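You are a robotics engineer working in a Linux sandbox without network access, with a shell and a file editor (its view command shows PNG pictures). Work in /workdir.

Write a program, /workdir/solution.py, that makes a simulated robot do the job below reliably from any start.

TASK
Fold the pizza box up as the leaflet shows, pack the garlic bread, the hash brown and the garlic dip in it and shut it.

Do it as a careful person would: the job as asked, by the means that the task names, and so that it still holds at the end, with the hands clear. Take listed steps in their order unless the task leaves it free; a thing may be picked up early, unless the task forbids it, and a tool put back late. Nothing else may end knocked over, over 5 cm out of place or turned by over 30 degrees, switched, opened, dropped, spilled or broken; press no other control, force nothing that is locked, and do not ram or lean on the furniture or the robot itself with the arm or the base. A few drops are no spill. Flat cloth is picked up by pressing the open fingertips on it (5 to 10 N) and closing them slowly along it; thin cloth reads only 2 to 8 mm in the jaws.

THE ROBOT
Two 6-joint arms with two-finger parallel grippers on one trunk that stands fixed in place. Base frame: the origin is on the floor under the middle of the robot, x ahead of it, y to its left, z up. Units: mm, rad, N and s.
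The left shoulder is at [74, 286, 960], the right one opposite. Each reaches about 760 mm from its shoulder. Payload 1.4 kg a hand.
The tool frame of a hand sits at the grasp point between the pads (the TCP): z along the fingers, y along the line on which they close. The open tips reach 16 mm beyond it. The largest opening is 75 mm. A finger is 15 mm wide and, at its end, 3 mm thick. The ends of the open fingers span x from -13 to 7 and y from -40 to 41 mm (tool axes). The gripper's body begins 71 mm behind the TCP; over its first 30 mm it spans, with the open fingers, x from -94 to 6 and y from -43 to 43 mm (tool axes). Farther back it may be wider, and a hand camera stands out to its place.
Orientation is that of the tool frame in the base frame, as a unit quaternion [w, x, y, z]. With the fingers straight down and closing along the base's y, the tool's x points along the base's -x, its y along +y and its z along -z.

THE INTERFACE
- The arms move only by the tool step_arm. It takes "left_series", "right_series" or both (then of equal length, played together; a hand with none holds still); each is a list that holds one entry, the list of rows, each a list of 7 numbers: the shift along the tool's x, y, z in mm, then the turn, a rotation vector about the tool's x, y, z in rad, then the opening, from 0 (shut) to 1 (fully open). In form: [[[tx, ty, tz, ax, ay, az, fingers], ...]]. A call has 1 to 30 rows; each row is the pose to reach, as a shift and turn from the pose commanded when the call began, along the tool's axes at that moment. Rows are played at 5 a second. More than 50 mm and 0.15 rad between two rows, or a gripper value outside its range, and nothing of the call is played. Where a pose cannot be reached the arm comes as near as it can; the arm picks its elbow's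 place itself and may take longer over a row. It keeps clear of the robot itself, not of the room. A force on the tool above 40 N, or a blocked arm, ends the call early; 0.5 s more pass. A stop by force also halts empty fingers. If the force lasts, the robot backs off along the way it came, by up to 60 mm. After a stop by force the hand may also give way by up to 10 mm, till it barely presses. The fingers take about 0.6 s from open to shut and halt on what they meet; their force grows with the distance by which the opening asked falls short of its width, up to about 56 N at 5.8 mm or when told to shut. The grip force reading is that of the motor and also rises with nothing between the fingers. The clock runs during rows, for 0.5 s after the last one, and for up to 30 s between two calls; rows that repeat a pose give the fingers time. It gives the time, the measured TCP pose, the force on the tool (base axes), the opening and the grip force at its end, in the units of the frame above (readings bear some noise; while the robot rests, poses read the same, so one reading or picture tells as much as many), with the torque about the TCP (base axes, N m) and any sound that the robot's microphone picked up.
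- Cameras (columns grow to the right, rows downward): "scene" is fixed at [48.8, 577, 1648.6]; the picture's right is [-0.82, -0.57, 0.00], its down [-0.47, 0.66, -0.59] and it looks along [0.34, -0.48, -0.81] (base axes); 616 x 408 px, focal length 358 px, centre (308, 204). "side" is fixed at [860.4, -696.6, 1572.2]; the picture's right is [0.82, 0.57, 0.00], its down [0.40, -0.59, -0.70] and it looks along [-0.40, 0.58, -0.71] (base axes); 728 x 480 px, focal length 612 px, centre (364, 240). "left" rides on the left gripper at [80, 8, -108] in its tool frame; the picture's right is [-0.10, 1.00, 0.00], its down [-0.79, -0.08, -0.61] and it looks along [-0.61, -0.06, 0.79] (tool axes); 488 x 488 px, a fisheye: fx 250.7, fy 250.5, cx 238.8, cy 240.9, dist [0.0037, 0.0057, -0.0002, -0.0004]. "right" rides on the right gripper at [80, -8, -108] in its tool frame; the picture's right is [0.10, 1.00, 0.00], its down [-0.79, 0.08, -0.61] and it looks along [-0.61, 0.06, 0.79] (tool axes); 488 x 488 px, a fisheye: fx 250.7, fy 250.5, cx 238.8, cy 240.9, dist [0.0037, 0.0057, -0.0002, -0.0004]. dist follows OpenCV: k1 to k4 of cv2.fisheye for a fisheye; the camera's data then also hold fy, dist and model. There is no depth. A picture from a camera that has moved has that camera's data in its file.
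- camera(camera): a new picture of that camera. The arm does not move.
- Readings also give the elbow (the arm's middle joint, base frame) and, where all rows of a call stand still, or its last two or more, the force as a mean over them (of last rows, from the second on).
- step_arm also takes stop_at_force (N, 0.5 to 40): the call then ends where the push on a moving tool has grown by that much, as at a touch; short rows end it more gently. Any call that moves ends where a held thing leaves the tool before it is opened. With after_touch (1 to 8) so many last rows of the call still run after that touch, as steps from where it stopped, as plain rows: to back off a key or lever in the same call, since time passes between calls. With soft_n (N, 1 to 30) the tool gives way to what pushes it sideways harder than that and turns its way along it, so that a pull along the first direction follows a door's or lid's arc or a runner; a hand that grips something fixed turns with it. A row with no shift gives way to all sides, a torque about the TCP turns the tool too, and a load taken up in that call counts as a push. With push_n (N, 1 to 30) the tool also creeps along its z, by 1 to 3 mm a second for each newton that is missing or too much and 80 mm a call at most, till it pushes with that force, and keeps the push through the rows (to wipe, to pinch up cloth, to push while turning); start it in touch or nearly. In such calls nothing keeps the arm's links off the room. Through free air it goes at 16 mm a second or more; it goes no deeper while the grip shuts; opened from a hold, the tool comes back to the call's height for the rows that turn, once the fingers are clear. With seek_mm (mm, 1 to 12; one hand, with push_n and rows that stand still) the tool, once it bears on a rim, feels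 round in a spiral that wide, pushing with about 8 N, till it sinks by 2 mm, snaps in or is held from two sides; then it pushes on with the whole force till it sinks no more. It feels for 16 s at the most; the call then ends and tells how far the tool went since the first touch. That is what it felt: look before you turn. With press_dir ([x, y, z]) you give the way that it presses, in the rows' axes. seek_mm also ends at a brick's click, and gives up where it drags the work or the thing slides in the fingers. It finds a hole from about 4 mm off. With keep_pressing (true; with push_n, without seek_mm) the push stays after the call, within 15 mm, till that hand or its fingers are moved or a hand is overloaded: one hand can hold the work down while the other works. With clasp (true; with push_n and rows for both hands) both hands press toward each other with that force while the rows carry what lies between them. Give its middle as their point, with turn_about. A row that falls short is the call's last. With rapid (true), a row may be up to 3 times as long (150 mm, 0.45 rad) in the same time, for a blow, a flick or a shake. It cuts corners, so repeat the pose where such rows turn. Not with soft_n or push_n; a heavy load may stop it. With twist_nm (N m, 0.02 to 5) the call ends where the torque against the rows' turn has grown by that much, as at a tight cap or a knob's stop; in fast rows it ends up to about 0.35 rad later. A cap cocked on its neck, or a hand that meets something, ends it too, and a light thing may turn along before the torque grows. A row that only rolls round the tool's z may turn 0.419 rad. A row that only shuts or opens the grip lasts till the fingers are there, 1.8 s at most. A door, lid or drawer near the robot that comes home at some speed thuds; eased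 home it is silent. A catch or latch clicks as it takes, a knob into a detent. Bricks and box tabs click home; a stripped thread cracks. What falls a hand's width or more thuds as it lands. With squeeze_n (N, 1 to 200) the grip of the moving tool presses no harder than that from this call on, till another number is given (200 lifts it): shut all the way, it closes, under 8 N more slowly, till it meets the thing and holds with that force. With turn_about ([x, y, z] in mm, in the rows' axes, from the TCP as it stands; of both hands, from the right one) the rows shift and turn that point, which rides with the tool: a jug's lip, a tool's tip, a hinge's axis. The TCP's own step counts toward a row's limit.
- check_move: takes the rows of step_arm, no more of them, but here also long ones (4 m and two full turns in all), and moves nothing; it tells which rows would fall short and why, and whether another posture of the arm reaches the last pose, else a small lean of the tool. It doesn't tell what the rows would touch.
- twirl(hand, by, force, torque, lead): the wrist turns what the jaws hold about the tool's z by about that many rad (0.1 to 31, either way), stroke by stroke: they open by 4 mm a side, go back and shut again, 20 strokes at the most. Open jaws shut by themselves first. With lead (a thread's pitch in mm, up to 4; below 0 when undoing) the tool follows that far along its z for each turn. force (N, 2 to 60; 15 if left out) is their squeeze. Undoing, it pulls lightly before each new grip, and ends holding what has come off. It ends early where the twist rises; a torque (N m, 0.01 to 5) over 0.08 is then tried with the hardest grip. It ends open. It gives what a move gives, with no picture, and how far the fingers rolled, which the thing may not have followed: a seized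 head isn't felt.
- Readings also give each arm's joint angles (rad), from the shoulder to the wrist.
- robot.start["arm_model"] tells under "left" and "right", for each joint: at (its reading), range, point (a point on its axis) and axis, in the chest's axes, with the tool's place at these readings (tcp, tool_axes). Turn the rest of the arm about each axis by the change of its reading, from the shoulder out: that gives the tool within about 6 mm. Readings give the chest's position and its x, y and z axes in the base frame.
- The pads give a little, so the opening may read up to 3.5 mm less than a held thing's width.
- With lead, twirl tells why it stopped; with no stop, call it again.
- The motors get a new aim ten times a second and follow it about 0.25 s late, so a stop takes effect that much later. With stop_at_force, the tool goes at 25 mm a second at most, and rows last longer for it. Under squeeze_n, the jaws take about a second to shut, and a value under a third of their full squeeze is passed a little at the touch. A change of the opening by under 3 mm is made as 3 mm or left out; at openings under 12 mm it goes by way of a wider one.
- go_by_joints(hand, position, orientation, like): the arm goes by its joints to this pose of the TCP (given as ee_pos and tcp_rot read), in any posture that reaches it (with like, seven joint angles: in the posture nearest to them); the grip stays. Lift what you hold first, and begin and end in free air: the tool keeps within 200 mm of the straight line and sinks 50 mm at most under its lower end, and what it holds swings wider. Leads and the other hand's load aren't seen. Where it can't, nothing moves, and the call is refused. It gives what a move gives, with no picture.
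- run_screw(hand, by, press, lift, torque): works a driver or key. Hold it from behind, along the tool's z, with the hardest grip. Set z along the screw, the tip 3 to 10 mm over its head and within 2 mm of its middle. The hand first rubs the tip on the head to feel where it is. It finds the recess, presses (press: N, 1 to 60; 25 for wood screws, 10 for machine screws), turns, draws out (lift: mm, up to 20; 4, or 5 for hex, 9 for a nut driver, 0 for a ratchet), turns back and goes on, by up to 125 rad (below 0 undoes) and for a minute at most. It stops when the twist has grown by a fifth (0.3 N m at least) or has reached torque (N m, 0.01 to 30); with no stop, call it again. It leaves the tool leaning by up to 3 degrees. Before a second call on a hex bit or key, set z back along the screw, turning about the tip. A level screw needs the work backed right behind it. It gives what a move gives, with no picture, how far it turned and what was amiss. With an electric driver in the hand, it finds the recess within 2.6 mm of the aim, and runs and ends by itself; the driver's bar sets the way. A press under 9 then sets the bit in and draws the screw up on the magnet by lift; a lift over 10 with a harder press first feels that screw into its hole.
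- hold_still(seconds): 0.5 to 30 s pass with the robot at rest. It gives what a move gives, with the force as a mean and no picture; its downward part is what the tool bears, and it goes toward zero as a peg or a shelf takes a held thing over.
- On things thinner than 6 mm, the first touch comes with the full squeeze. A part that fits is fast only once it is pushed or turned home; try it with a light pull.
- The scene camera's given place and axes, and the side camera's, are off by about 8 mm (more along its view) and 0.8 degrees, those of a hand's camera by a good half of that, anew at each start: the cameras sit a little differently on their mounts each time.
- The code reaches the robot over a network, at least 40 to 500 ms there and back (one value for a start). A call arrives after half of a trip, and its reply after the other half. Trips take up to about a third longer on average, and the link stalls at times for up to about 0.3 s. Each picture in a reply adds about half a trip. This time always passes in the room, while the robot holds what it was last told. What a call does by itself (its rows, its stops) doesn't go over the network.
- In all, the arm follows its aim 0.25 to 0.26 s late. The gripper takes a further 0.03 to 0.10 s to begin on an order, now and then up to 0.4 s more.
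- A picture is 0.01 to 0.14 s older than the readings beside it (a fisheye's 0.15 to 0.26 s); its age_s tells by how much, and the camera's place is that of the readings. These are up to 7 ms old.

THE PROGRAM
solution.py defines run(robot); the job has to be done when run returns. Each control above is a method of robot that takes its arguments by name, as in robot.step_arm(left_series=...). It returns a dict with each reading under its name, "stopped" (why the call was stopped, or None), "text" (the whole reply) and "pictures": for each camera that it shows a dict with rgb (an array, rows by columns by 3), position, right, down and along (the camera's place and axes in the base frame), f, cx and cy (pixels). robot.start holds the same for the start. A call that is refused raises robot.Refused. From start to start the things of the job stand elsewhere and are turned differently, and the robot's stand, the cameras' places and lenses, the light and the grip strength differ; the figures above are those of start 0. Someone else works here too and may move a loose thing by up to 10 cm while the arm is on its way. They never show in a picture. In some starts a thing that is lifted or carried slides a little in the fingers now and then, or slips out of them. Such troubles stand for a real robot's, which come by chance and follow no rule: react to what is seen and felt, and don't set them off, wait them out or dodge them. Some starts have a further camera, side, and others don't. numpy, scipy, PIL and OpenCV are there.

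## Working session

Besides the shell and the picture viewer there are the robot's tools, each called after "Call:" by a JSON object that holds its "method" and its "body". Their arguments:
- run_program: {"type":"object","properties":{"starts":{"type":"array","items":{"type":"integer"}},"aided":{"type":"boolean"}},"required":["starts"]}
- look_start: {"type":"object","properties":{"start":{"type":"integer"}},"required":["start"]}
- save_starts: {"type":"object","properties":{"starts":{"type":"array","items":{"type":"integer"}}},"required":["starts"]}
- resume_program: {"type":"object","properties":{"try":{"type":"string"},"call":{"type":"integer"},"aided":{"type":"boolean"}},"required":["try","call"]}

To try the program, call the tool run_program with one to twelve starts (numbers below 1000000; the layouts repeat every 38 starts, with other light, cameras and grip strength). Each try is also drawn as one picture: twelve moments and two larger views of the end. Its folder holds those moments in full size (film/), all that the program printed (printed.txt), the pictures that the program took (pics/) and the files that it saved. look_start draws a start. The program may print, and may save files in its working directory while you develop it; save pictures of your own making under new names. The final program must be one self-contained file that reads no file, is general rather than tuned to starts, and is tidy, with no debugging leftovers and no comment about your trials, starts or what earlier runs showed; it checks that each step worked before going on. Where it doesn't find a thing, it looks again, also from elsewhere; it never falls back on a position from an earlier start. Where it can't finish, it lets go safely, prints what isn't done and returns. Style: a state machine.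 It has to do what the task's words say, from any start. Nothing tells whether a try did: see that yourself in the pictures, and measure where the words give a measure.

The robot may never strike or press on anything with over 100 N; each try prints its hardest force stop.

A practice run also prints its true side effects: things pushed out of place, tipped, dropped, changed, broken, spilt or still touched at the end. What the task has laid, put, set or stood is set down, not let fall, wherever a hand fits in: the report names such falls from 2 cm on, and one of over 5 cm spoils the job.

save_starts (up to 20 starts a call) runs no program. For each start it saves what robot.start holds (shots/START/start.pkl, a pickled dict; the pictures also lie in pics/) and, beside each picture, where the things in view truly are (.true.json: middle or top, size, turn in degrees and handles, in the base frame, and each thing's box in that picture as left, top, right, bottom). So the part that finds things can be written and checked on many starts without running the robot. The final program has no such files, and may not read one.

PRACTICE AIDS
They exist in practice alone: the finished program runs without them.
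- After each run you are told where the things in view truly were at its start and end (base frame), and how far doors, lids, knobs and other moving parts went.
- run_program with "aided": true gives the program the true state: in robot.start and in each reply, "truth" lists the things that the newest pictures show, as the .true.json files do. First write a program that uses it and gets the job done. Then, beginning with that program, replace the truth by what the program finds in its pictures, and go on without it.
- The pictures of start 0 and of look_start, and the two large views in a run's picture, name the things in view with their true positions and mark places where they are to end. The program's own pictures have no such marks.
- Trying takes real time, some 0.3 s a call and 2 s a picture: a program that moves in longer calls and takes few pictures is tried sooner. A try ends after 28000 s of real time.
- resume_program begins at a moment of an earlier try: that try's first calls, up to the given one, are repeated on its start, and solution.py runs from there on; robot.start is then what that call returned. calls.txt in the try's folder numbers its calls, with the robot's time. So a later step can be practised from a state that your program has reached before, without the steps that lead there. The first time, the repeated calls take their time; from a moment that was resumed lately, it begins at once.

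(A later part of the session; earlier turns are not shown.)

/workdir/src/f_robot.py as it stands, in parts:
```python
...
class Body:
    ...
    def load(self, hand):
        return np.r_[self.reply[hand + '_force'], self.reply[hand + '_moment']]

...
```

View /workdir/runs/066_start35/film.png

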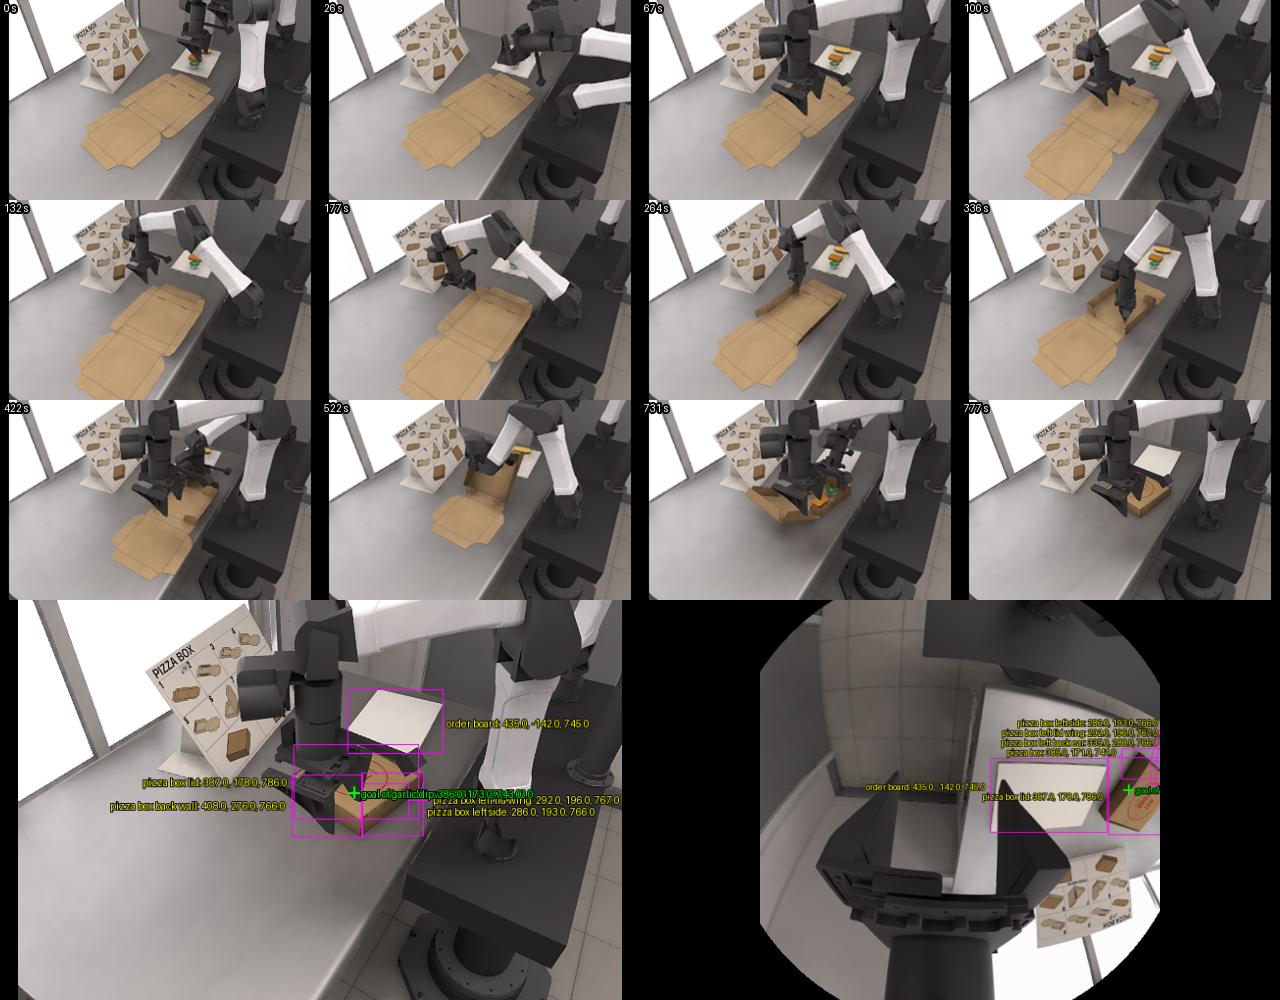

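```bash
cd /workdir && cp -r src old/src_066 && cat start0/pics/000_scene.true.json 2>/dev/null | head -c 600; ls shots | head -3; python3 - <<'P'
import pickle
D=pickle.load(open('runs/066_start35/log.pkl','rb'))
for k,t in D['log'][-1]['true'].items(): print(k,{a:b for a,b in t.items() if a not in('name','box')})
P
```

```text
0
1
10
pizza box {'centre': [385.0, 171.0, 741.0], 'size': [203.0, 213.0, 3.0], 'yaw': -12.0, 'tilt': 0, 'foot_top_z': [740.0, 743.0]}
garlic bread {'centre': [430.0, 166.0, 753.0], 'size': [104.0, 49.0, 21.0], 'yaw': -102.0, 'tilt': 0, 'foot_top_z': [743.0, 764.0]}
pizza box inside {'top': [386.0, 173.0, 743.0], 'size': [176.0, 176.0], 'yaw': -12.0}
hash brown {'centre': [353.0, 216.0, 752.0], 'size': [76.0, 48.0, 18.0], 'yaw': -103.0, 'tilt': 0, 'foot_top_z': [743.0, 761.0]}
garlic dip {'centre': [337.0, 142.0, 757.0], 'size': [53.0, 53.0, 28.0], 'yaw': 156.0, 'tilt': 0, 'foot_top_z': [743.0, 771.0]}
pizza box left front ear {'centre': [292.0, 86.0, 766.0], 'handles': [[315.0, 81.0, 756.0]], 'moves': 'turns', 'axis': [-0.01, 0.0, 1.0], 'pivot': [264.0, 92.0, 766.0], 'now': 89.6, 'shut_open': [90.0, 0.0]}
pizza box front wall {'centre': [362.0, 67.0, 766.0], 'moves': 'turns', 'axis': [-0.98, 0.21, 0.0], 'pivot': [362.0, 67.0, 741.0], 'now': 89.4, 'shut_open': [90.0, 0.0]}
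pizza box wall top {'centre': [363.0, 70.0, 790.0], 'moves': 'turns', 'axis': [-0.98, 0.21, 0.0], 'pivot': [362.0, 67.0, 789.0], 'now': 87.4, 'shut_open': [90.0, 0.0]}
pizza box inner wall {'centre': [364.0, 74.0, 766.0], 'handles': [[364.0, 74.0, 751.0]], 'moves': 'turns', 'axis': [-0.98, 0.21, 0.0], 'pivot': [364.0, 73.0, 790.0], 'now': 91.8, 'shut_open': [90.0, 0.0]}
pizza box left side {'centre': [286.0, 193.0, 766.0], 'moves': 'turns', 'axis': [0.21, 0.98, 0.0], 'pivot': [286.0, 193.0, 741.0], 'now': 89.5, 'shut_open': [90.0, 0.0]}
pizza box right front ear {'centre': [434.0, 55.0, 766.0], 'handles': [[412.0, 59.0, 762.0]], 'moves': 'turns', 'axis': [-0.01, 0.0, -1.0], 'pivot': [463.0, 49.0, 766.0], 'now': 89.6, 'shut_open': [90.0, 0.0]}
order board {'centre': [435.0, -142.0, 745.0], 'size': [200.0, 280.0, 10.0], 'yaw': -174.0, 'tilt': 0, 'foot_top_z': [740.0, 750.0]}
pizza box right side {'centre': [485.0, 149.0, 766.0], 'moves': 'turns', 'axis': [-0.21, -0.98, 0.0], 'pivot': [484.0, 150.0, 741.0], 'now': 89.1, 'shut_open': [90.0, 0.0]}
pizza box left back ear {'centre': [335.0, 288.0, 766.0], 'handles': [[355.0, 284.0, 756.0]], 'moves': 'turns', 'axis': [0.01, 0.0, -1.0], 'pivot': [308.0, 294.0, 766.0], 'now': 89.4, 'shut_open': [90.0, 0.0]}
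pizza box back wall {'centre': [408.0, 276.0, 766.0], 'moves': 'turns', 'axis': [0.98, -0.21, 0.0], 'pivot': [408.0, 275.0, 741.0], 'now': 87.5, 'shut_open': [90.0, 0.0]}
pizza box right back ear {'centre': [480.0, 256.0, 766.0], 'handles': [[460.0, 261.0, 762.0]], 'moves': 'turns', 'axis': [0.01, 0.0, 1.0], 'pivot': [507.0, 250.0, 766.0], 'now': 89.4, 'shut_open': [90.0, 0.0]}
pizza box lid {'centre': [387.0, 178.0, 786.0], 'moves': 'turns', 'axis': [0.98, -0.21, 0.0], 'pivot': [409.0, 277.0, 789.0], 'now': 94.4, 'shut_open': [90.0, 0.0]}
pizza box left lid wing {'centre': [292.0, 196.0, 767.0], 'handles': [[290.0, 186.0, 754.0]], 'moves': 'turns', 'axis': [-0.21, -0.98, -0.03], 'pivot': [292.0, 199.0, 786.0], 'now': 91.9, 'shut_open': [90.0, 0.0]}
pizza box lid flap {'centre': [365.0, 78.0, 763.0], 'handles': [[365.0, 78.0, 751.0]], 'moves': 'turns', 'axis': [0.98, -0.21, 0.0], 'pivot': [365.0, 79.0, 783.0], 'now': 85.4, 'shut_open': [90.0, 0.0]}
pizza box right lid wing {'centre': [480.0, 155.0, 767.0], 'handles': [[478.0, 145.0, 754.0]], 'moves': 'turns', 'axis': [0.21, 0.98, 0.03], 'pivot': [482.0, 157.0, 786.0], 'now': 91.9, 'shut_open': [90.0, 0.0]}
pizza box leaflet {'centre': [772.0, 138.0, 873.0], 'size': [420.0, 193.0, 265.0], 'yaw': -80.0, 'tilt': 0, 'foot_top_z': [740.0, 1005.0]}
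```

```bash
cd /workdir && cat > /tmp/a.py <<'P'
import pickle,glob,numpy as np
for f in sorted(glob.glob('runs/06[2-6]*/log.pkl')):
    D=pickle.load(open(f,'rb')); last={}
    for e in D['log']:
        for k in ('order board','garlic dip','pizza box leaflet','hash brown','garlic bread'):
            if k in e['true']:
                c=np.array(e['true'][k]['centre'])
                if k in last and np.abs(c-last[k]).max()>3 and 'pack' not in e['state']: print(f[5:17],e['n'],e['state'],e['name'],list(e['kw'])[0],k,last[k],c,e['reply'].get('right_ee_pos'))
                last[k]=c
P
python3 /tmp/a.py; cat dev/dry.py | cut -c1-220
```

```text
062_start35/ 135 raise the front wall step_arm right_series garlic dip [415. -56. 764.] [423. -29. 764.] [305.3, 100.8, 816.2]
062_start35/ 135 raise the front wall step_arm right_series hash brown [ 444. -136.  759.] [ 446. -111.  759.] [305.3, 100.8, 816.2]
062_start35/ 135 raise the front wall step_arm right_series garlic bread [ 444. -226.  760.] [ 439. -201.  760.] [305.3, 100.8, 816.2]
062_start35/ 140 raise the front wall step_arm right_series order board [ 435. -142.  745.] [ 436. -115.  745.] [286.4, 69.2, 852.5]
"""dry run: a robot that just follows its rows.  dry.py [-v] layouts"""
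import os; os.environ['OMP_NUM_THREADS']=os.environ['OPENBLAS_NUM_THREADS']='1'
exec(open('/workdir/dev/lib.py').read())
LAY=pickle.load(open('/workdir/dev/layouts.pkl','rb')); RM=pickle.load(open('/workdir/dev/room.pkl','rb'))
EDGE={i:e for e,l in {310:(3,4,6,11,14,18,26,27,28,36),260:(0,5,9,10,12,13,19,21,25,31,33,37),210:(2,7,15,16,17,20,30,32,34,35),160:(1,8,22,23,24,29)}.items() for i in l}
class Fake:
    class Refused(Exception): pass
    def __init__(s,n):
        s.start=pickle.load(open(f'/workdir/shots/{n}/start.pkl','rb')); s.r=dict(s.start); s.ch={h:Chain(s.start['arm_model'][h],np.array(s.start['chest position'])) for h in HANDS}; s.worst=9
    def step_arm(s,**kw):
        for h in HANDS:
            if h+'_series' in kw:
                rows=np.array(kw[h+'_series'][0]); json.dumps(kw); T0=read_pose(s.r,h); Ts=[T0]+[T0@pose(r[:3],rotation(r[3:6])) for r in rows]
                assert len(rows)<=30 and all(gap(a,b)[0]<=50 and gap(a,b)[1]<=.15 for a,b in zip(Ts,Ts[1:])),'row too long'
                k=s.ch[h].slack(s.ch[h].solve(np.array(Ts)))
                if k<-0.01: OUT.append('LIMIT %s %s %.2f'%(STATE[0],h,k))
                T=Ts[-1]; q=Rotation.from_matrix(T[:3,:3]).as_quat(); a=s.ch[h].solve([T])[0]
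                s.r.update({h+'_ee_pos':T[:3,3],h+'_tcp_rot':[q[3],*q[:3]],h+'_gripper_width':max(2.2,rows[-1,6]*75),h+'_joint angles':np.insert(a,2,0),'t':s.r['t']+.2*len(rows)+.8,'text':'click'})
        return dict(s.r)
    def hold_still(s,seconds): s.r['t']+=seconds; return dict(s.r)
def survey(step):
    r=step.room; L=LAY[N]; t=L['pizza box']; step.belief.expect_box(at(*t['centre'][:2],t['yaw'])); r.edge=EDGE[N]; r.leaflet=placed(at(*RM[N]['leaf']))
    r.foods={k:pose([*L[k]['centre'][:2],750],turn(Z,L[k]['yaw'])) for k in FOODS}; spots=np.array([w[:2,3] for w in r.foods.values()]); row=np.linalg.svd(spots-spots.mean(0))[2][0]
    r.board=placed(at(*spots.mean(0),math.degrees(math.atan2(row[1],row[0])))); r.update(); step.finished=True; step.hands.park(*HANDS)
Survey.run=survey; Hands.look=lambda *a:True; Hands.picture=lambda *a:None; Hands.recognise=lambda *a:True; Body.expect_width=lambda *a:None
def spy_(step,near,reach): step.room.foods[step.name]=near; step.room.update()
Pack.spy=spy_; choose0=Step.choose; DEPTH=[0]; STATE=['']
def why(step,place,option):
    M=step.moments(place,**option); h=step.hands
    return [(m.hand[0],round(100*h.belief.slack(m.hand,m.tool)),round(clearance(h.chains[m.hand],m.tool,m.width,np.vstack([step.obstacles(),box_cloud(m.box,m.folds,m.touching)]))),round(h.room.box_margin(m.box,m.folds,m.
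def choose(step,moving=None):
    DEPTH[0]+=1; t=time.time()
    try: c=choose0(step,moving)
    finally: DEPTH[0]-=1
    if not DEPTH[0]:
        if c is None:
            p=step.station if step.station is not None else step.belief.place(); o=max(step.options,key=lambda o:step.hands.margin(step.moments(p,**o[1]),-99,step.obstacles()))[1]
            OUT.append(f'NONE {STATE[0]} {type(step).__name__} {p[:4]} {o} {why(step,p,o)}'); raise KeyboardInterrupt
        m=step.hands.margin(step.moments(step.belief.place() if c[1] is None else c[1],**c[0]),-99,step.obstacles()); cost=[a for a,o in step.options if o is c[0]][0]
        if V: OUT.append(' '.join(map(str,('\n ',STATE[0],'|',type(step).__name__,*c[0].values(),'' if c[1] is None else 'GO %s'%c[1][:4],'m%.0f'%m,'%.1fs'%(time.time()-t)))))
        elif c[1] is None and (m<5 or cost>=5): OUT.append('%s:m%.0f/c%.0f'%(STATE[0].replace(' the','')+('(%s)'%type(step).__name__ if isinstance(step,(Drag,Carry)) else ''),m,cost))
        MOVES[0]+=c[1] is not None
    return c
Step.choose=choose; adv0=Job.advance
def advance(job,state): STATE[0]=state; return adv0(job,state)
Job.advance=advance
if __name__=='__main__':
    V='-v' in sys.argv
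    for N in [int(a) for a in sys.argv[1:] if a!='-v']:
        OUT=[]; MOVES=[0]; fake=Fake(N); t0=time.time(); job=Job(fake); job.withdraw=lambda:None
        import io; buf=io.StringIO()
        with contextlib.redirect_stdout(buf), contextlib.suppress(KeyboardInterrupt): job.run()
        print(N,'e%d'%EDGE[N],'t%.0f moves %d cpu %.0f'%(fake.r['t'],MOVES[0],time.time()-t0),*OUT,buf.getvalue().replace('The box is folded, packed and shut.','OK').strip(),flush=True)
```

```bash
cd /workdir && ls && wc -l src/*.py && cat dev/mk && cat dev/lg && ls tries 2>/dev/null | tail -20
```

```text
dev
old
pics
runs
shots
solution.py
src
start0
view
   113 src/a_geometry.py
   133 src/b_box.py
   236 src/c_vision.py
   159 src/d_arm.py
   141 src/e_belief.py
   103 src/f_robot.py
   121 src/g_space.py
    97 src/h_survey.py
   167 src/i_hands.py
   347 src/j_steps.py
   345 src/k_tray.py
   236 src/l_lid.py
   174 src/m_job.py
  2372 total
#!/bin/bash
# dev/mk final | dev/mk [-s "stop state"] [-v] [run call]
cd /workdir
if [ "$1" = final ]; then cat src/*.py > solution.py; exit; fi
cat src/*.py dev/rig.py > solution.py
while true; do case "$1" in
 -s) echo "STOP_AT='$2'" >> solution.py; shift 2;;
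 -v) echo "VERBOSE=True" >> solution.py; shift;;
 -x) cat "$2" >> solution.py; shift 2;;
 *) break;; esac; done
if [ -n "$1" ]; then python3 - "$1" "$2" >> solution.py <<'P'
import sys,pickle,base64,zlib,glob
D=pickle.load(open(glob.glob(f'/workdir/runs/{sys.argv[1]}*/log.pkl')[0],'rb')); n=int(sys.argv[2])
print('RESUME=',(n,base64.b64encode(zlib.compress(D['snaps'][n]))))
P
fi
#!/usr/bin/env python3
# dev/lg run_start [from [to]] : log without plain looks;  run_start like 062_3
import sys,re
r,s=sys.argv[1].split('_'); a=sys.argv[2] if len(sys.argv)>2 else 'survey'; b=sys.argv[3] if len(sys.argv)>3 else 'zzz'
import glob
f=(glob.glob(f'/workdir/runs/{r}_start{s}/log.txt') or glob.glob(f'/workdir/runs/{r}_start{s}_*/log.txt') or glob.glob(f'/workdir/runs/{r}*/log.txt'))[0]
on=a=='-';last=''
for l in open(f):
    if l.startswith('== '+a): on=True
    if l.startswith('== '+b) and on: break
    if not on: continue
    m=re.match(r'   look @\d+ \w+ ok [\d.]+ \d+ \[.*\] ?(.*)$',l)
    if m and (not m.group(1).strip() or m.group(1)==last): continue
    if m: last=m.group(1)
    if 'plan Drag' in l and 'NONE' not in l: continue
    l=l.replace('(the readings are from after the stop); the commanded pose is now the measured one','').replace('the force on the tool passed its limit','force')
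    print(l.rstrip()[:200])
```

```bash
cd /workdir && cat src/a_*.py src/b_*.py src/d_*.py
```

```text
import contextlib
import copy
import itertools
import math
import re
from collections import Counter, namedtuple
from functools import partial

import cv2
import numpy as np
from scipy.linalg import block_diag
from scipy.ndimage import gaussian_filter, map_coordinates, maximum_filter1d, uniform_filter1d
from scipy.optimize import least_squares
from scipy.spatial import ConvexHull, cKDTree
from scipy.spatial.transform import Rotation

X, Y, Z = np.eye(3)
HANDS = ('left', 'right')


# --------------------------------------------------------------------------
# Geometry (mm; poses are 4 x 4 matrices)
# --------------------------------------------------------------------------

def unit(v):
    v = np.asarray(v, float)
    return v / np.linalg.norm(v, axis=-1, keepdims=True)


def sind(degrees):
    return math.sin(math.radians(degrees))


def cosd(degrees):
    return math.cos(math.radians(degrees))


def rotation(vector):
    return cv2.Rodrigues(np.asarray(vector, float))[0]


def rotation_vector(matrix):
    return Rotation.from_matrix(matrix).as_rotvec()


def turn(axis, degrees):
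    return rotation(unit(axis) * math.radians(degrees))


def pose(position=(0, 0, 0), axes=None):
    result = np.eye(4)
    result[:3, 3] = position
    if axes is not None:
        result[:3, :3] = axes
    return result


def inverse(t):
    return pose(-t[:3, :3].T @ t[:3, 3], t[:3, :3].T)


def apply(t, points):
    return np.asarray(points, float) @ t[:3, :3].T + t[:3, 3]


def about(point, matrix):
    """The pose that turns space by `matrix` round `point`."""
    point = np.asarray(point, float)
    return pose(point - matrix @ point, matrix)


def tool_axes(along, camera_side):
    """Tool axes with the fingers pointing `along` and x (the camera) toward `camera_side`."""
    z = unit(along)
    x = unit(np.asarray(camera_side, float) - z * (z @ camera_side))
    return np.column_stack([x, np.cross(z, x), z])


def blend(a, b, share):
    """The pose that lies `share` of the way from a to b."""
    swing = rotation(rotation_vector(a[:3, :3].T @ b[:3, :3]) * share)
    return pose(a[:3, 3] + share * (b[:3, 3] - a[:3, 3]), a[:3, :3] @ swing)


def gap(a, b):
    """Distance (mm) and angle (rad) between two poses."""
    return (np.linalg.norm(a[:3, 3] - b[:3, 3]),
            np.linalg.norm(rotation_vector(a[:3, :3].T @ b[:3, :3])))


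def heading(t):
    return math.degrees(math.atan2(t[1, 0], t[0, 0]))


def backed(tool, distance):
    return tool @ pose([0, 0, -distance])


def raised(tool, height):
    return pose([0, 0, height]) @ tool


def lattice(xs, ys, zs):
    return np.stack(np.meshgrid(xs, ys, zs), -1).reshape(-1, 3).astype(float)


def shares(count):
    """So many even steps from 0 (left out) to 1."""
    return np.linspace(0, 1, math.ceil(max(count, 1)) + 1)[1:]


def mix(a, b, share):
    return a + (b - a) * min(share, 1)


# --------------------------------------------------------------------------
# The box.  Its frame has the origin under the middle of the floor, u across
# the blank, v toward the lid and z up.  "-" and "+" name the sign of u.
# --------------------------------------------------------------------------

CARD = 3.0
SIDE_U, SIDE_EDGE_U, EAR_V = 101.5, 149.7, 103.2
FRONT_V, TOP_V, INNER_V, INNER_EDGE_V = -106.5, -154.5, -161.2, -207.0
BACK_V, LID_V, FLAP_V, FLAP_EDGE_V = 106.9, 154.7, 358.2, 398.5
WING_U, WING_EDGE_U = 97.2, 137.5
WALL = SIDE_EDGE_U - SIDE_U
SIGNS = {'-': -1, '+': 1}


class Panel:
    """One stiff piece of the blank: its parent, the crease to it, and its cut edges."""

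    def __init__(self, parent, crease, cuts):
        self.parent = parent
        self.cuts = [np.array(cut, float) for cut in cuts]
        corners = np.vstack(self.cuts + ([crease] if crease else [])).astype(np.float32)
        self.hull = cv2.convexHull(corners)[:, 0].astype(float)
        self.middle = self.hull.mean(0)
        along = np.roll(self.hull, -1, 0) - self.hull
        self.normals = unit(np.column_stack([along[:, 1], -along[:, 0]]))
        self.offsets = (self.normals * self.hull).sum(1)
        self.crease = None
        if crease:
            self.crease = np.array([[*end, CARD / 2] for end in crease])
            self.axis = unit(self.crease[1] - self.crease[0])
            if np.cross(self.axis, np.r_[self.middle, 0] - self.crease[0])[2] < 0:
                self.axis = -self.axis


def mirrored(points, sign):
    return [(sign * u, v) for u, v in points]


def both(points):
    return [mirrored(points, -1), mirrored(points, 1)]


def across(half, v):
    return [(-half, v), (half, v)]


def blank_panels():
    corners = [(SIDE_U, FRONT_V), (SIDE_U, -EAR_V)], [(SIDE_U, EAR_V), (SIDE_U, BACK_V)]
    tab = [(98.5, INNER_V), (96, INNER_EDGE_V), (74, INNER_EDGE_V), (72.5, -210.2),
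           (40.5, -210.2), (39, INNER_EDGE_V), (0, INNER_EDGE_V)]
    panels = {
        'floor': Panel(None, None, both(corners[0]) + both(corners[1])),
        'front': Panel('floor', across(SIDE_U, FRONT_V), both([(103, FRONT_V), (103, TOP_V)])),
        'top': Panel('front', across(98.5, TOP_V), both([(98.5, TOP_V), (98.5, INNER_V)])),
        'inner': Panel('top', across(98.5, INNER_V), both(tab)),
        'back': Panel('floor', across(SIDE_U, BACK_V), both([(103, BACK_V), (103, LID_V)])),
        'lid': Panel('back', across(WING_U, LID_V),
                     both([(WING_U, LID_V), (WING_U, 161)]) + both([(WING_U, 352), (WING_U, FLAP_V)])),
        'flap': Panel('lid', across(93, FLAP_V), both([(93, FLAP_V), (81.5, FLAP_EDGE_V), (0, FLAP_EDGE_V)])),
    }
    wing = [(WING_U, 161), (108, 165), (118, 173), (127, 185), (WING_EDGE_U, 205),
            (WING_EDGE_U, 337), (WING_U, 352)]
    for end, sign in SIGNS.items():
        panels['side' + end] = Panel('floor', mirrored([(SIDE_U, -EAR_V), (SIDE_U, EAR_V)], sign),
                                     [mirrored([(SIDE_EDGE_U, -EAR_V), (SIDE_EDGE_U, EAR_V)], sign)])
        for name, way, tip in (('front ear', -1, 162.7), ('back ear', 1, 158.3)):
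            ear = [(105, way * EAR_V), (105, way * tip), (138.5, way * tip),
                   (148, way * (tip - 17)), (148, way * EAR_V)]
            panels[name + end] = Panel('side' + end, mirrored([ear[0], ear[-1]], sign), [mirrored(ear, sign)])
        panels['wing' + end] = Panel('lid', mirrored([wing[0], wing[-1]], sign), [mirrored(wing, sign)])
    return panels


PANELS = blank_panels()


def panel_pose(name, folds):
    """The pose that takes a panel's flat place to its folded place."""
    panel = PANELS[name]
    if panel.parent is None:
        return np.eye(4)
    return panel_pose(panel.parent, folds) @ about(panel.crease[0], turn(panel.axis, folds.get(name, 0)))


def panel_poses(folds):
    return {name: panel_pose(name, folds) for name in PANELS}


def first_hits(poses, eye, targets):
    """Where the lines from the eye to the targets meet each panel (0 eye, 1 target, inf never)."""
    hits = np.full((len(PANELS), len(targets)), np.inf)
    for row, (name, panel) in enumerate(PANELS.items()):
        back = inverse(poses[name])
        start = apply(back, eye)
        way = apply(back, targets) - start
        with np.errstate(divide='ignore', invalid='ignore'):
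            for face in (0, CARD):
                share = (face - start[2]) / way[:, 2]
                spot = start[:2] + share[:, None] * way[:, :2]
                inside = (share > 0) & (spot @ panel.normals.T <= panel.offsets).all(1)
                hits[row] = np.where(inside, np.minimum(share, hits[row]), hits[row])
    return hits


def line_marks(spacing=7.0):
    """Points along all cut edges and creases: panel, face, place, direction, outward normal.

    A crease shows on each face, -1 and 1; a cut edge, with face 0, shows where the card's outline is.
    """
    marks = []

    def add(name, a, b, face):
        length = np.linalg.norm(b - a)
        along = (b - a) / length
        normal = np.array([along[1], -along[0]])
        normal *= np.sign(normal @ (a - PANELS[name].middle))
        count = int((length - 3) / spacing + 0.4)
        for k in range(count):
            place = a + along * (1.5 + (length - 3) * (k + 0.5) / count)
            marks.append((list(PANELS).index(name), face, [*place, CARD / 2], [*along, 0], [*normal, 0]))

    for name, panel in PANELS.items():
        for cut in panel.cuts:
            for a, b in zip(cut, cut[1:]):
                add(name, a, b, 0)
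        for face in (-1, 1) if panel.parent else ():
            add(name, *panel.crease[:, :2], face)
    return [np.array(column) for column in zip(*marks)]


MARK_PANEL, MARK_FACE, MARK_PLACE, MARK_ALONG, MARK_OUT = line_marks()


# --------------------------------------------------------------------------
# The arms
# --------------------------------------------------------------------------

JOINTS = [0, 1, 3, 4, 5, 6]
OPEN = 75.0
TIP = np.array([2.0, 0, 16.0])
JAW = 0.97                                                        # the opening read, for each mm between the pads
WIDEST = OPEN / JAW
MOTOR_STIFFNESS = np.array([230, 330, 450, 12, 12, 11.0])        # N m a rad, seen in the readings
GEAR_GIVE = np.radians([0.04, 0.04, 0.02, 0.53, 0.7, 0.5])        # rad a N m, not seen in them


class Chain:
    """An arm's six joints: a swivel, three pitch joints, and two that cross in the wrist."""

    def __init__(self, model, chest):
        self.home = np.array(model['at'])[JOINTS]
        self.limits = np.array(model['range'])[JOINTS]
        self.points = np.array(model['point'])[JOINTS] + chest
        self.axes = unit(np.array(model['axis'])[JOINTS])
        self.tool = pose(np.array(model['tcp']) + chest,
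                         Rotation.from_matrix(np.array(model['tool_axes']).T).as_matrix())
        wrist = self.points[5] + self.axes[5] * (self.axes[5] @ (self.points[4] - self.points[5]))
        self.wrist = apply(inverse(self.tool), wrist)
        self.shoulder = np.linalg.norm((self.points[1] - self.points[0])[:2]), self.points[1, 2]
        self.links = np.linalg.norm(np.diff([*self.points[1:4], wrist], axis=0), axis=1)
        angles = self.shape(self.tool[None])[0][0]
        self.signs = np.sign([self.shape(self.forward(self.home + 0.05 * e)[None])[0][0][k] - angles[k]
                              for k, e in enumerate(np.eye(6))])
        self.zero = self.home - self.signs * angles

    def unfold(self, angles):
        """The tool's pose, and each joint's point and axis."""
        link, points, axes = np.eye(4), [], []
        for point, axis, change in zip(self.points, self.axes, angles - self.home):
            points.append(apply(link, point))
            axes.append(link[:3, :3] @ axis)
            link = link @ about(point, rotation(axis * change))
        return link @ self.tool, np.array(points), np.array(axes)

    def forward(self, angles):
        return self.unfold(angles)[0]

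    def shape(self, tools):
        """For many tool poses: the joints' plain angles, and shoulder, elbow, neck and wrist."""
        wrist = tools[:, :3, :3] @ self.wrist + tools[:, :3, 3]
        foot = self.points[0] * [1, 1, 0]
        out = unit((wrist - foot) * [1, 1, 0])
        side = np.cross(Z, out)
        along, camera = tools[:, :3, 2], tools[:, :3, 0]
        pitch = np.arctan2((along * out).sum(1), -along[:, 2])
        yaw = np.arcsin((along * side).sum(1).clip(-1, 1))
        ahead = np.cos(pitch)[:, None] * out + np.sin(pitch)[:, None] * Z
        roll = np.arctan2((np.cross(ahead, along) * camera).sum(1), -(ahead * camera).sum(1))
        neck = wrist + self.links[2] * np.cross(ahead, side)
        shoulder = foot + self.shoulder[0] * out + self.shoulder[1] * Z
        reach, rise = ((neck - shoulder) * out).sum(1), neck[:, 2] - shoulder[:, 2]
        upper, fore = self.links[:2]
        bend = np.arccos(((reach ** 2 + rise ** 2 - upper ** 2 - fore ** 2) / (2 * upper * fore)).clip(-1, 1))
        lift = np.arctan2(rise, reach) + np.arctan2(fore * np.sin(bend), upper + fore * np.cos(bend))
        elbow = shoulder + upper * (np.cos(lift)[:, None] * out + np.sin(lift)[:, None] * Z)
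        angles = np.column_stack([np.arctan2(out[:, 1], out[:, 0]), lift, bend, pitch - lift + bend, yaw, roll])
        return angles, np.stack([shoulder, elbow, neck, wrist], 1)

    def solve(self, tools):
        """The joint angles for many tool poses."""
        return self.zero + self.signs * self.shape(np.asarray(tools))[0]

    def sweep(self, start, goal):
        """The tool's pose at each share of a way on which all joints turn evenly."""
        a, b = self.solve([start, goal])
        return lambda share: self.forward(a + share * (b - a))

    def slack(self, angles):
        """How far (rad) the joints stay from their limits and the elbow from being straight."""
        return np.minimum(angles - self.limits[:, 0] - [0, 0, 0.3, 0, 0.3, 0],
                          self.limits[:, 1] - angles - [0, 0, 0.22, 0, 0.3, 0]).min()

    def torques(self, angles, load):
        """On each joint (N m): from the arm's weight, and from a load (force, moment round the TCP)."""
        tool, points, axes = self.unfold(angles)
        middles = [(points[1] + points[2]) / 2, (points[2] + points[3]) / 2, (points[3] + points[4]) / 2,
                   points[5], apply(tool, [-42, 0, -95])]
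        weights = np.triu(np.ones((6, 5)), -1) * [12.8, 9.8, 4.4, 3.9, 6.9]
        levers = (weights[..., None] * (np.array(middles)[None] - points[:, None])).sum(1)
        return ((np.cross(levers, -Z) * axes).sum(1) / 1000,
                ((np.cross(tool[:3, 3] - points, load[:3]) / 1000 + load[3:]) * axes).sum(1))


FINGER_PROFILE = [(16, -8, 2.0), (0, -23, 4.6), (-11, -30, 6.5), (-30, -46, 14.5), (-50, -80, 23), (-66, -92, 25)]


def finger_offset(width):
    return width / JAW / 2


def hand_hulls(width):
    """Convex pieces of a hand in its tool frame: two fingers, the rail, the motor, the camera's rod."""
    hulls = []
    for sign in (-1, 1):
        finger = np.array([(x, sign * (finger_offset(width) + y), z) for z, back, thick in FINGER_PROFILE
                           for x in (6.0, back) for y in (0, thick)])
        hulls += [finger[:12], finger[8:]]
    for xs, ys, zs in (((-94, 8), (-46, 46), (-92, -62)), ((-76, -12), (-32, 32), (-165, -92)),
                       ((-12, 98), (-18, 18), (-124, -92))):
        hulls.append(np.array([(x, y, z) for x in xs for y in ys for z in zs], float))
    return hulls


def finger_outline():
    """Points on the open fingers' outline as their camera sees it: place, direction, outside, weight."""
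    marks = []
    edges = [((6, 1.76, 16), (6, 6.5, -11), Y, 8, 1), ((6, 6.5, -11), (6, 22.6, -50), Y, 10, 1),
             ((6, 0, 16), (6, 1.76, 16), Z, 1, 4),
             ((-10.1, 0, 16), (-23.2, 0, 0), -Y, 6, 1), ((-23.2, 0, 0), (-42.2, 0, -30), -Y, 8, 1)]
    for flip in ([1, -1, 1], [1, 1, 1]):
        for a, b, outside, count, weight in edges:
            a, b = (np.array([a, b]) + finger_offset(OPEN) * Y) * flip
            marks += [(a + (b - a) * (k + 1) / (count + 1), unit(b - a), outside * flip, weight)
                      for k in range(count)]
    return [np.array(column) for column in zip(*marks)]


def remounted(mount, change):
    return mount @ pose(change[:3], rotation(np.radians(change[3:])))


def fit_mount(picture, mount):
    """How a hand's camera sits off its given place, from the open fingers: change, covariance, or None."""
    places, along, outside, weights = finger_outline()
    spread = np.array([5, 5, 5, 0.3, 0.3, 0.3])

    def pixels(change, points=places):
        return picture.project(apply(inverse(remounted(mount, change)), points))

    change = np.zeros(6)
    normals = unit(pixels(change, places + along) - pixels(change))[:, ::-1] * [1, -1]
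    normals *= np.sign((normals * (pixels(change, places + outside) - pixels(change))).sum(1))[:, None]
    rise = np.dstack(np.gradient(gaussian_filter(picture.light, 1.0))[::-1])
    tries = np.mgrid[-15:16, -15:16, -18:19:3].reshape(3, -1).T
    spots = np.rint(picture.project(apply(inverse(mount), places) - tries[:, None])).astype(int)
    change[:3] = tries[((rise[spots[..., 1], spots[..., 0]] * normals).sum(2).clip(0, 0.15) @ weights).argmax()]
    grey = gaussian_filter(picture.rgb.mean(2), 0.6)
    for reach in (3, 2, 1.5):
        shifts = np.arange(-reach - 1, reach + 1.01, 0.25)
        values = picture.read(grey, pixels(change)[:, None] + shifts[:, None] * normals[:, None])
        steps = values[:, 8:] - values[:, :-8]
        peaks = np.maximum(steps - 0.6 * steps.max(1, keepdims=True), 0) + 1e-9
        found = pixels(change) + (peaks @ shifts[4:-4] / peaks.sum(1))[:, None] * normals
        trust = np.sqrt(weights) * (steps.max(1) > 8) / 0.4
        fit = least_squares(lambda x: np.r_[((pixels(x) - found) * normals).sum(1) * trust, x / spread],
                            change, loss='soft_l1')
        change = fit.x
    if np.mean((np.abs(fit.fun[:-6]) < 2) & (trust > 0)) < 0.75:
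        return None
    return change, np.linalg.inv(fit.jac.T @ fit.jac) + np.diag([0.4, 0.1, 1.0, 0, 0, 0])
```

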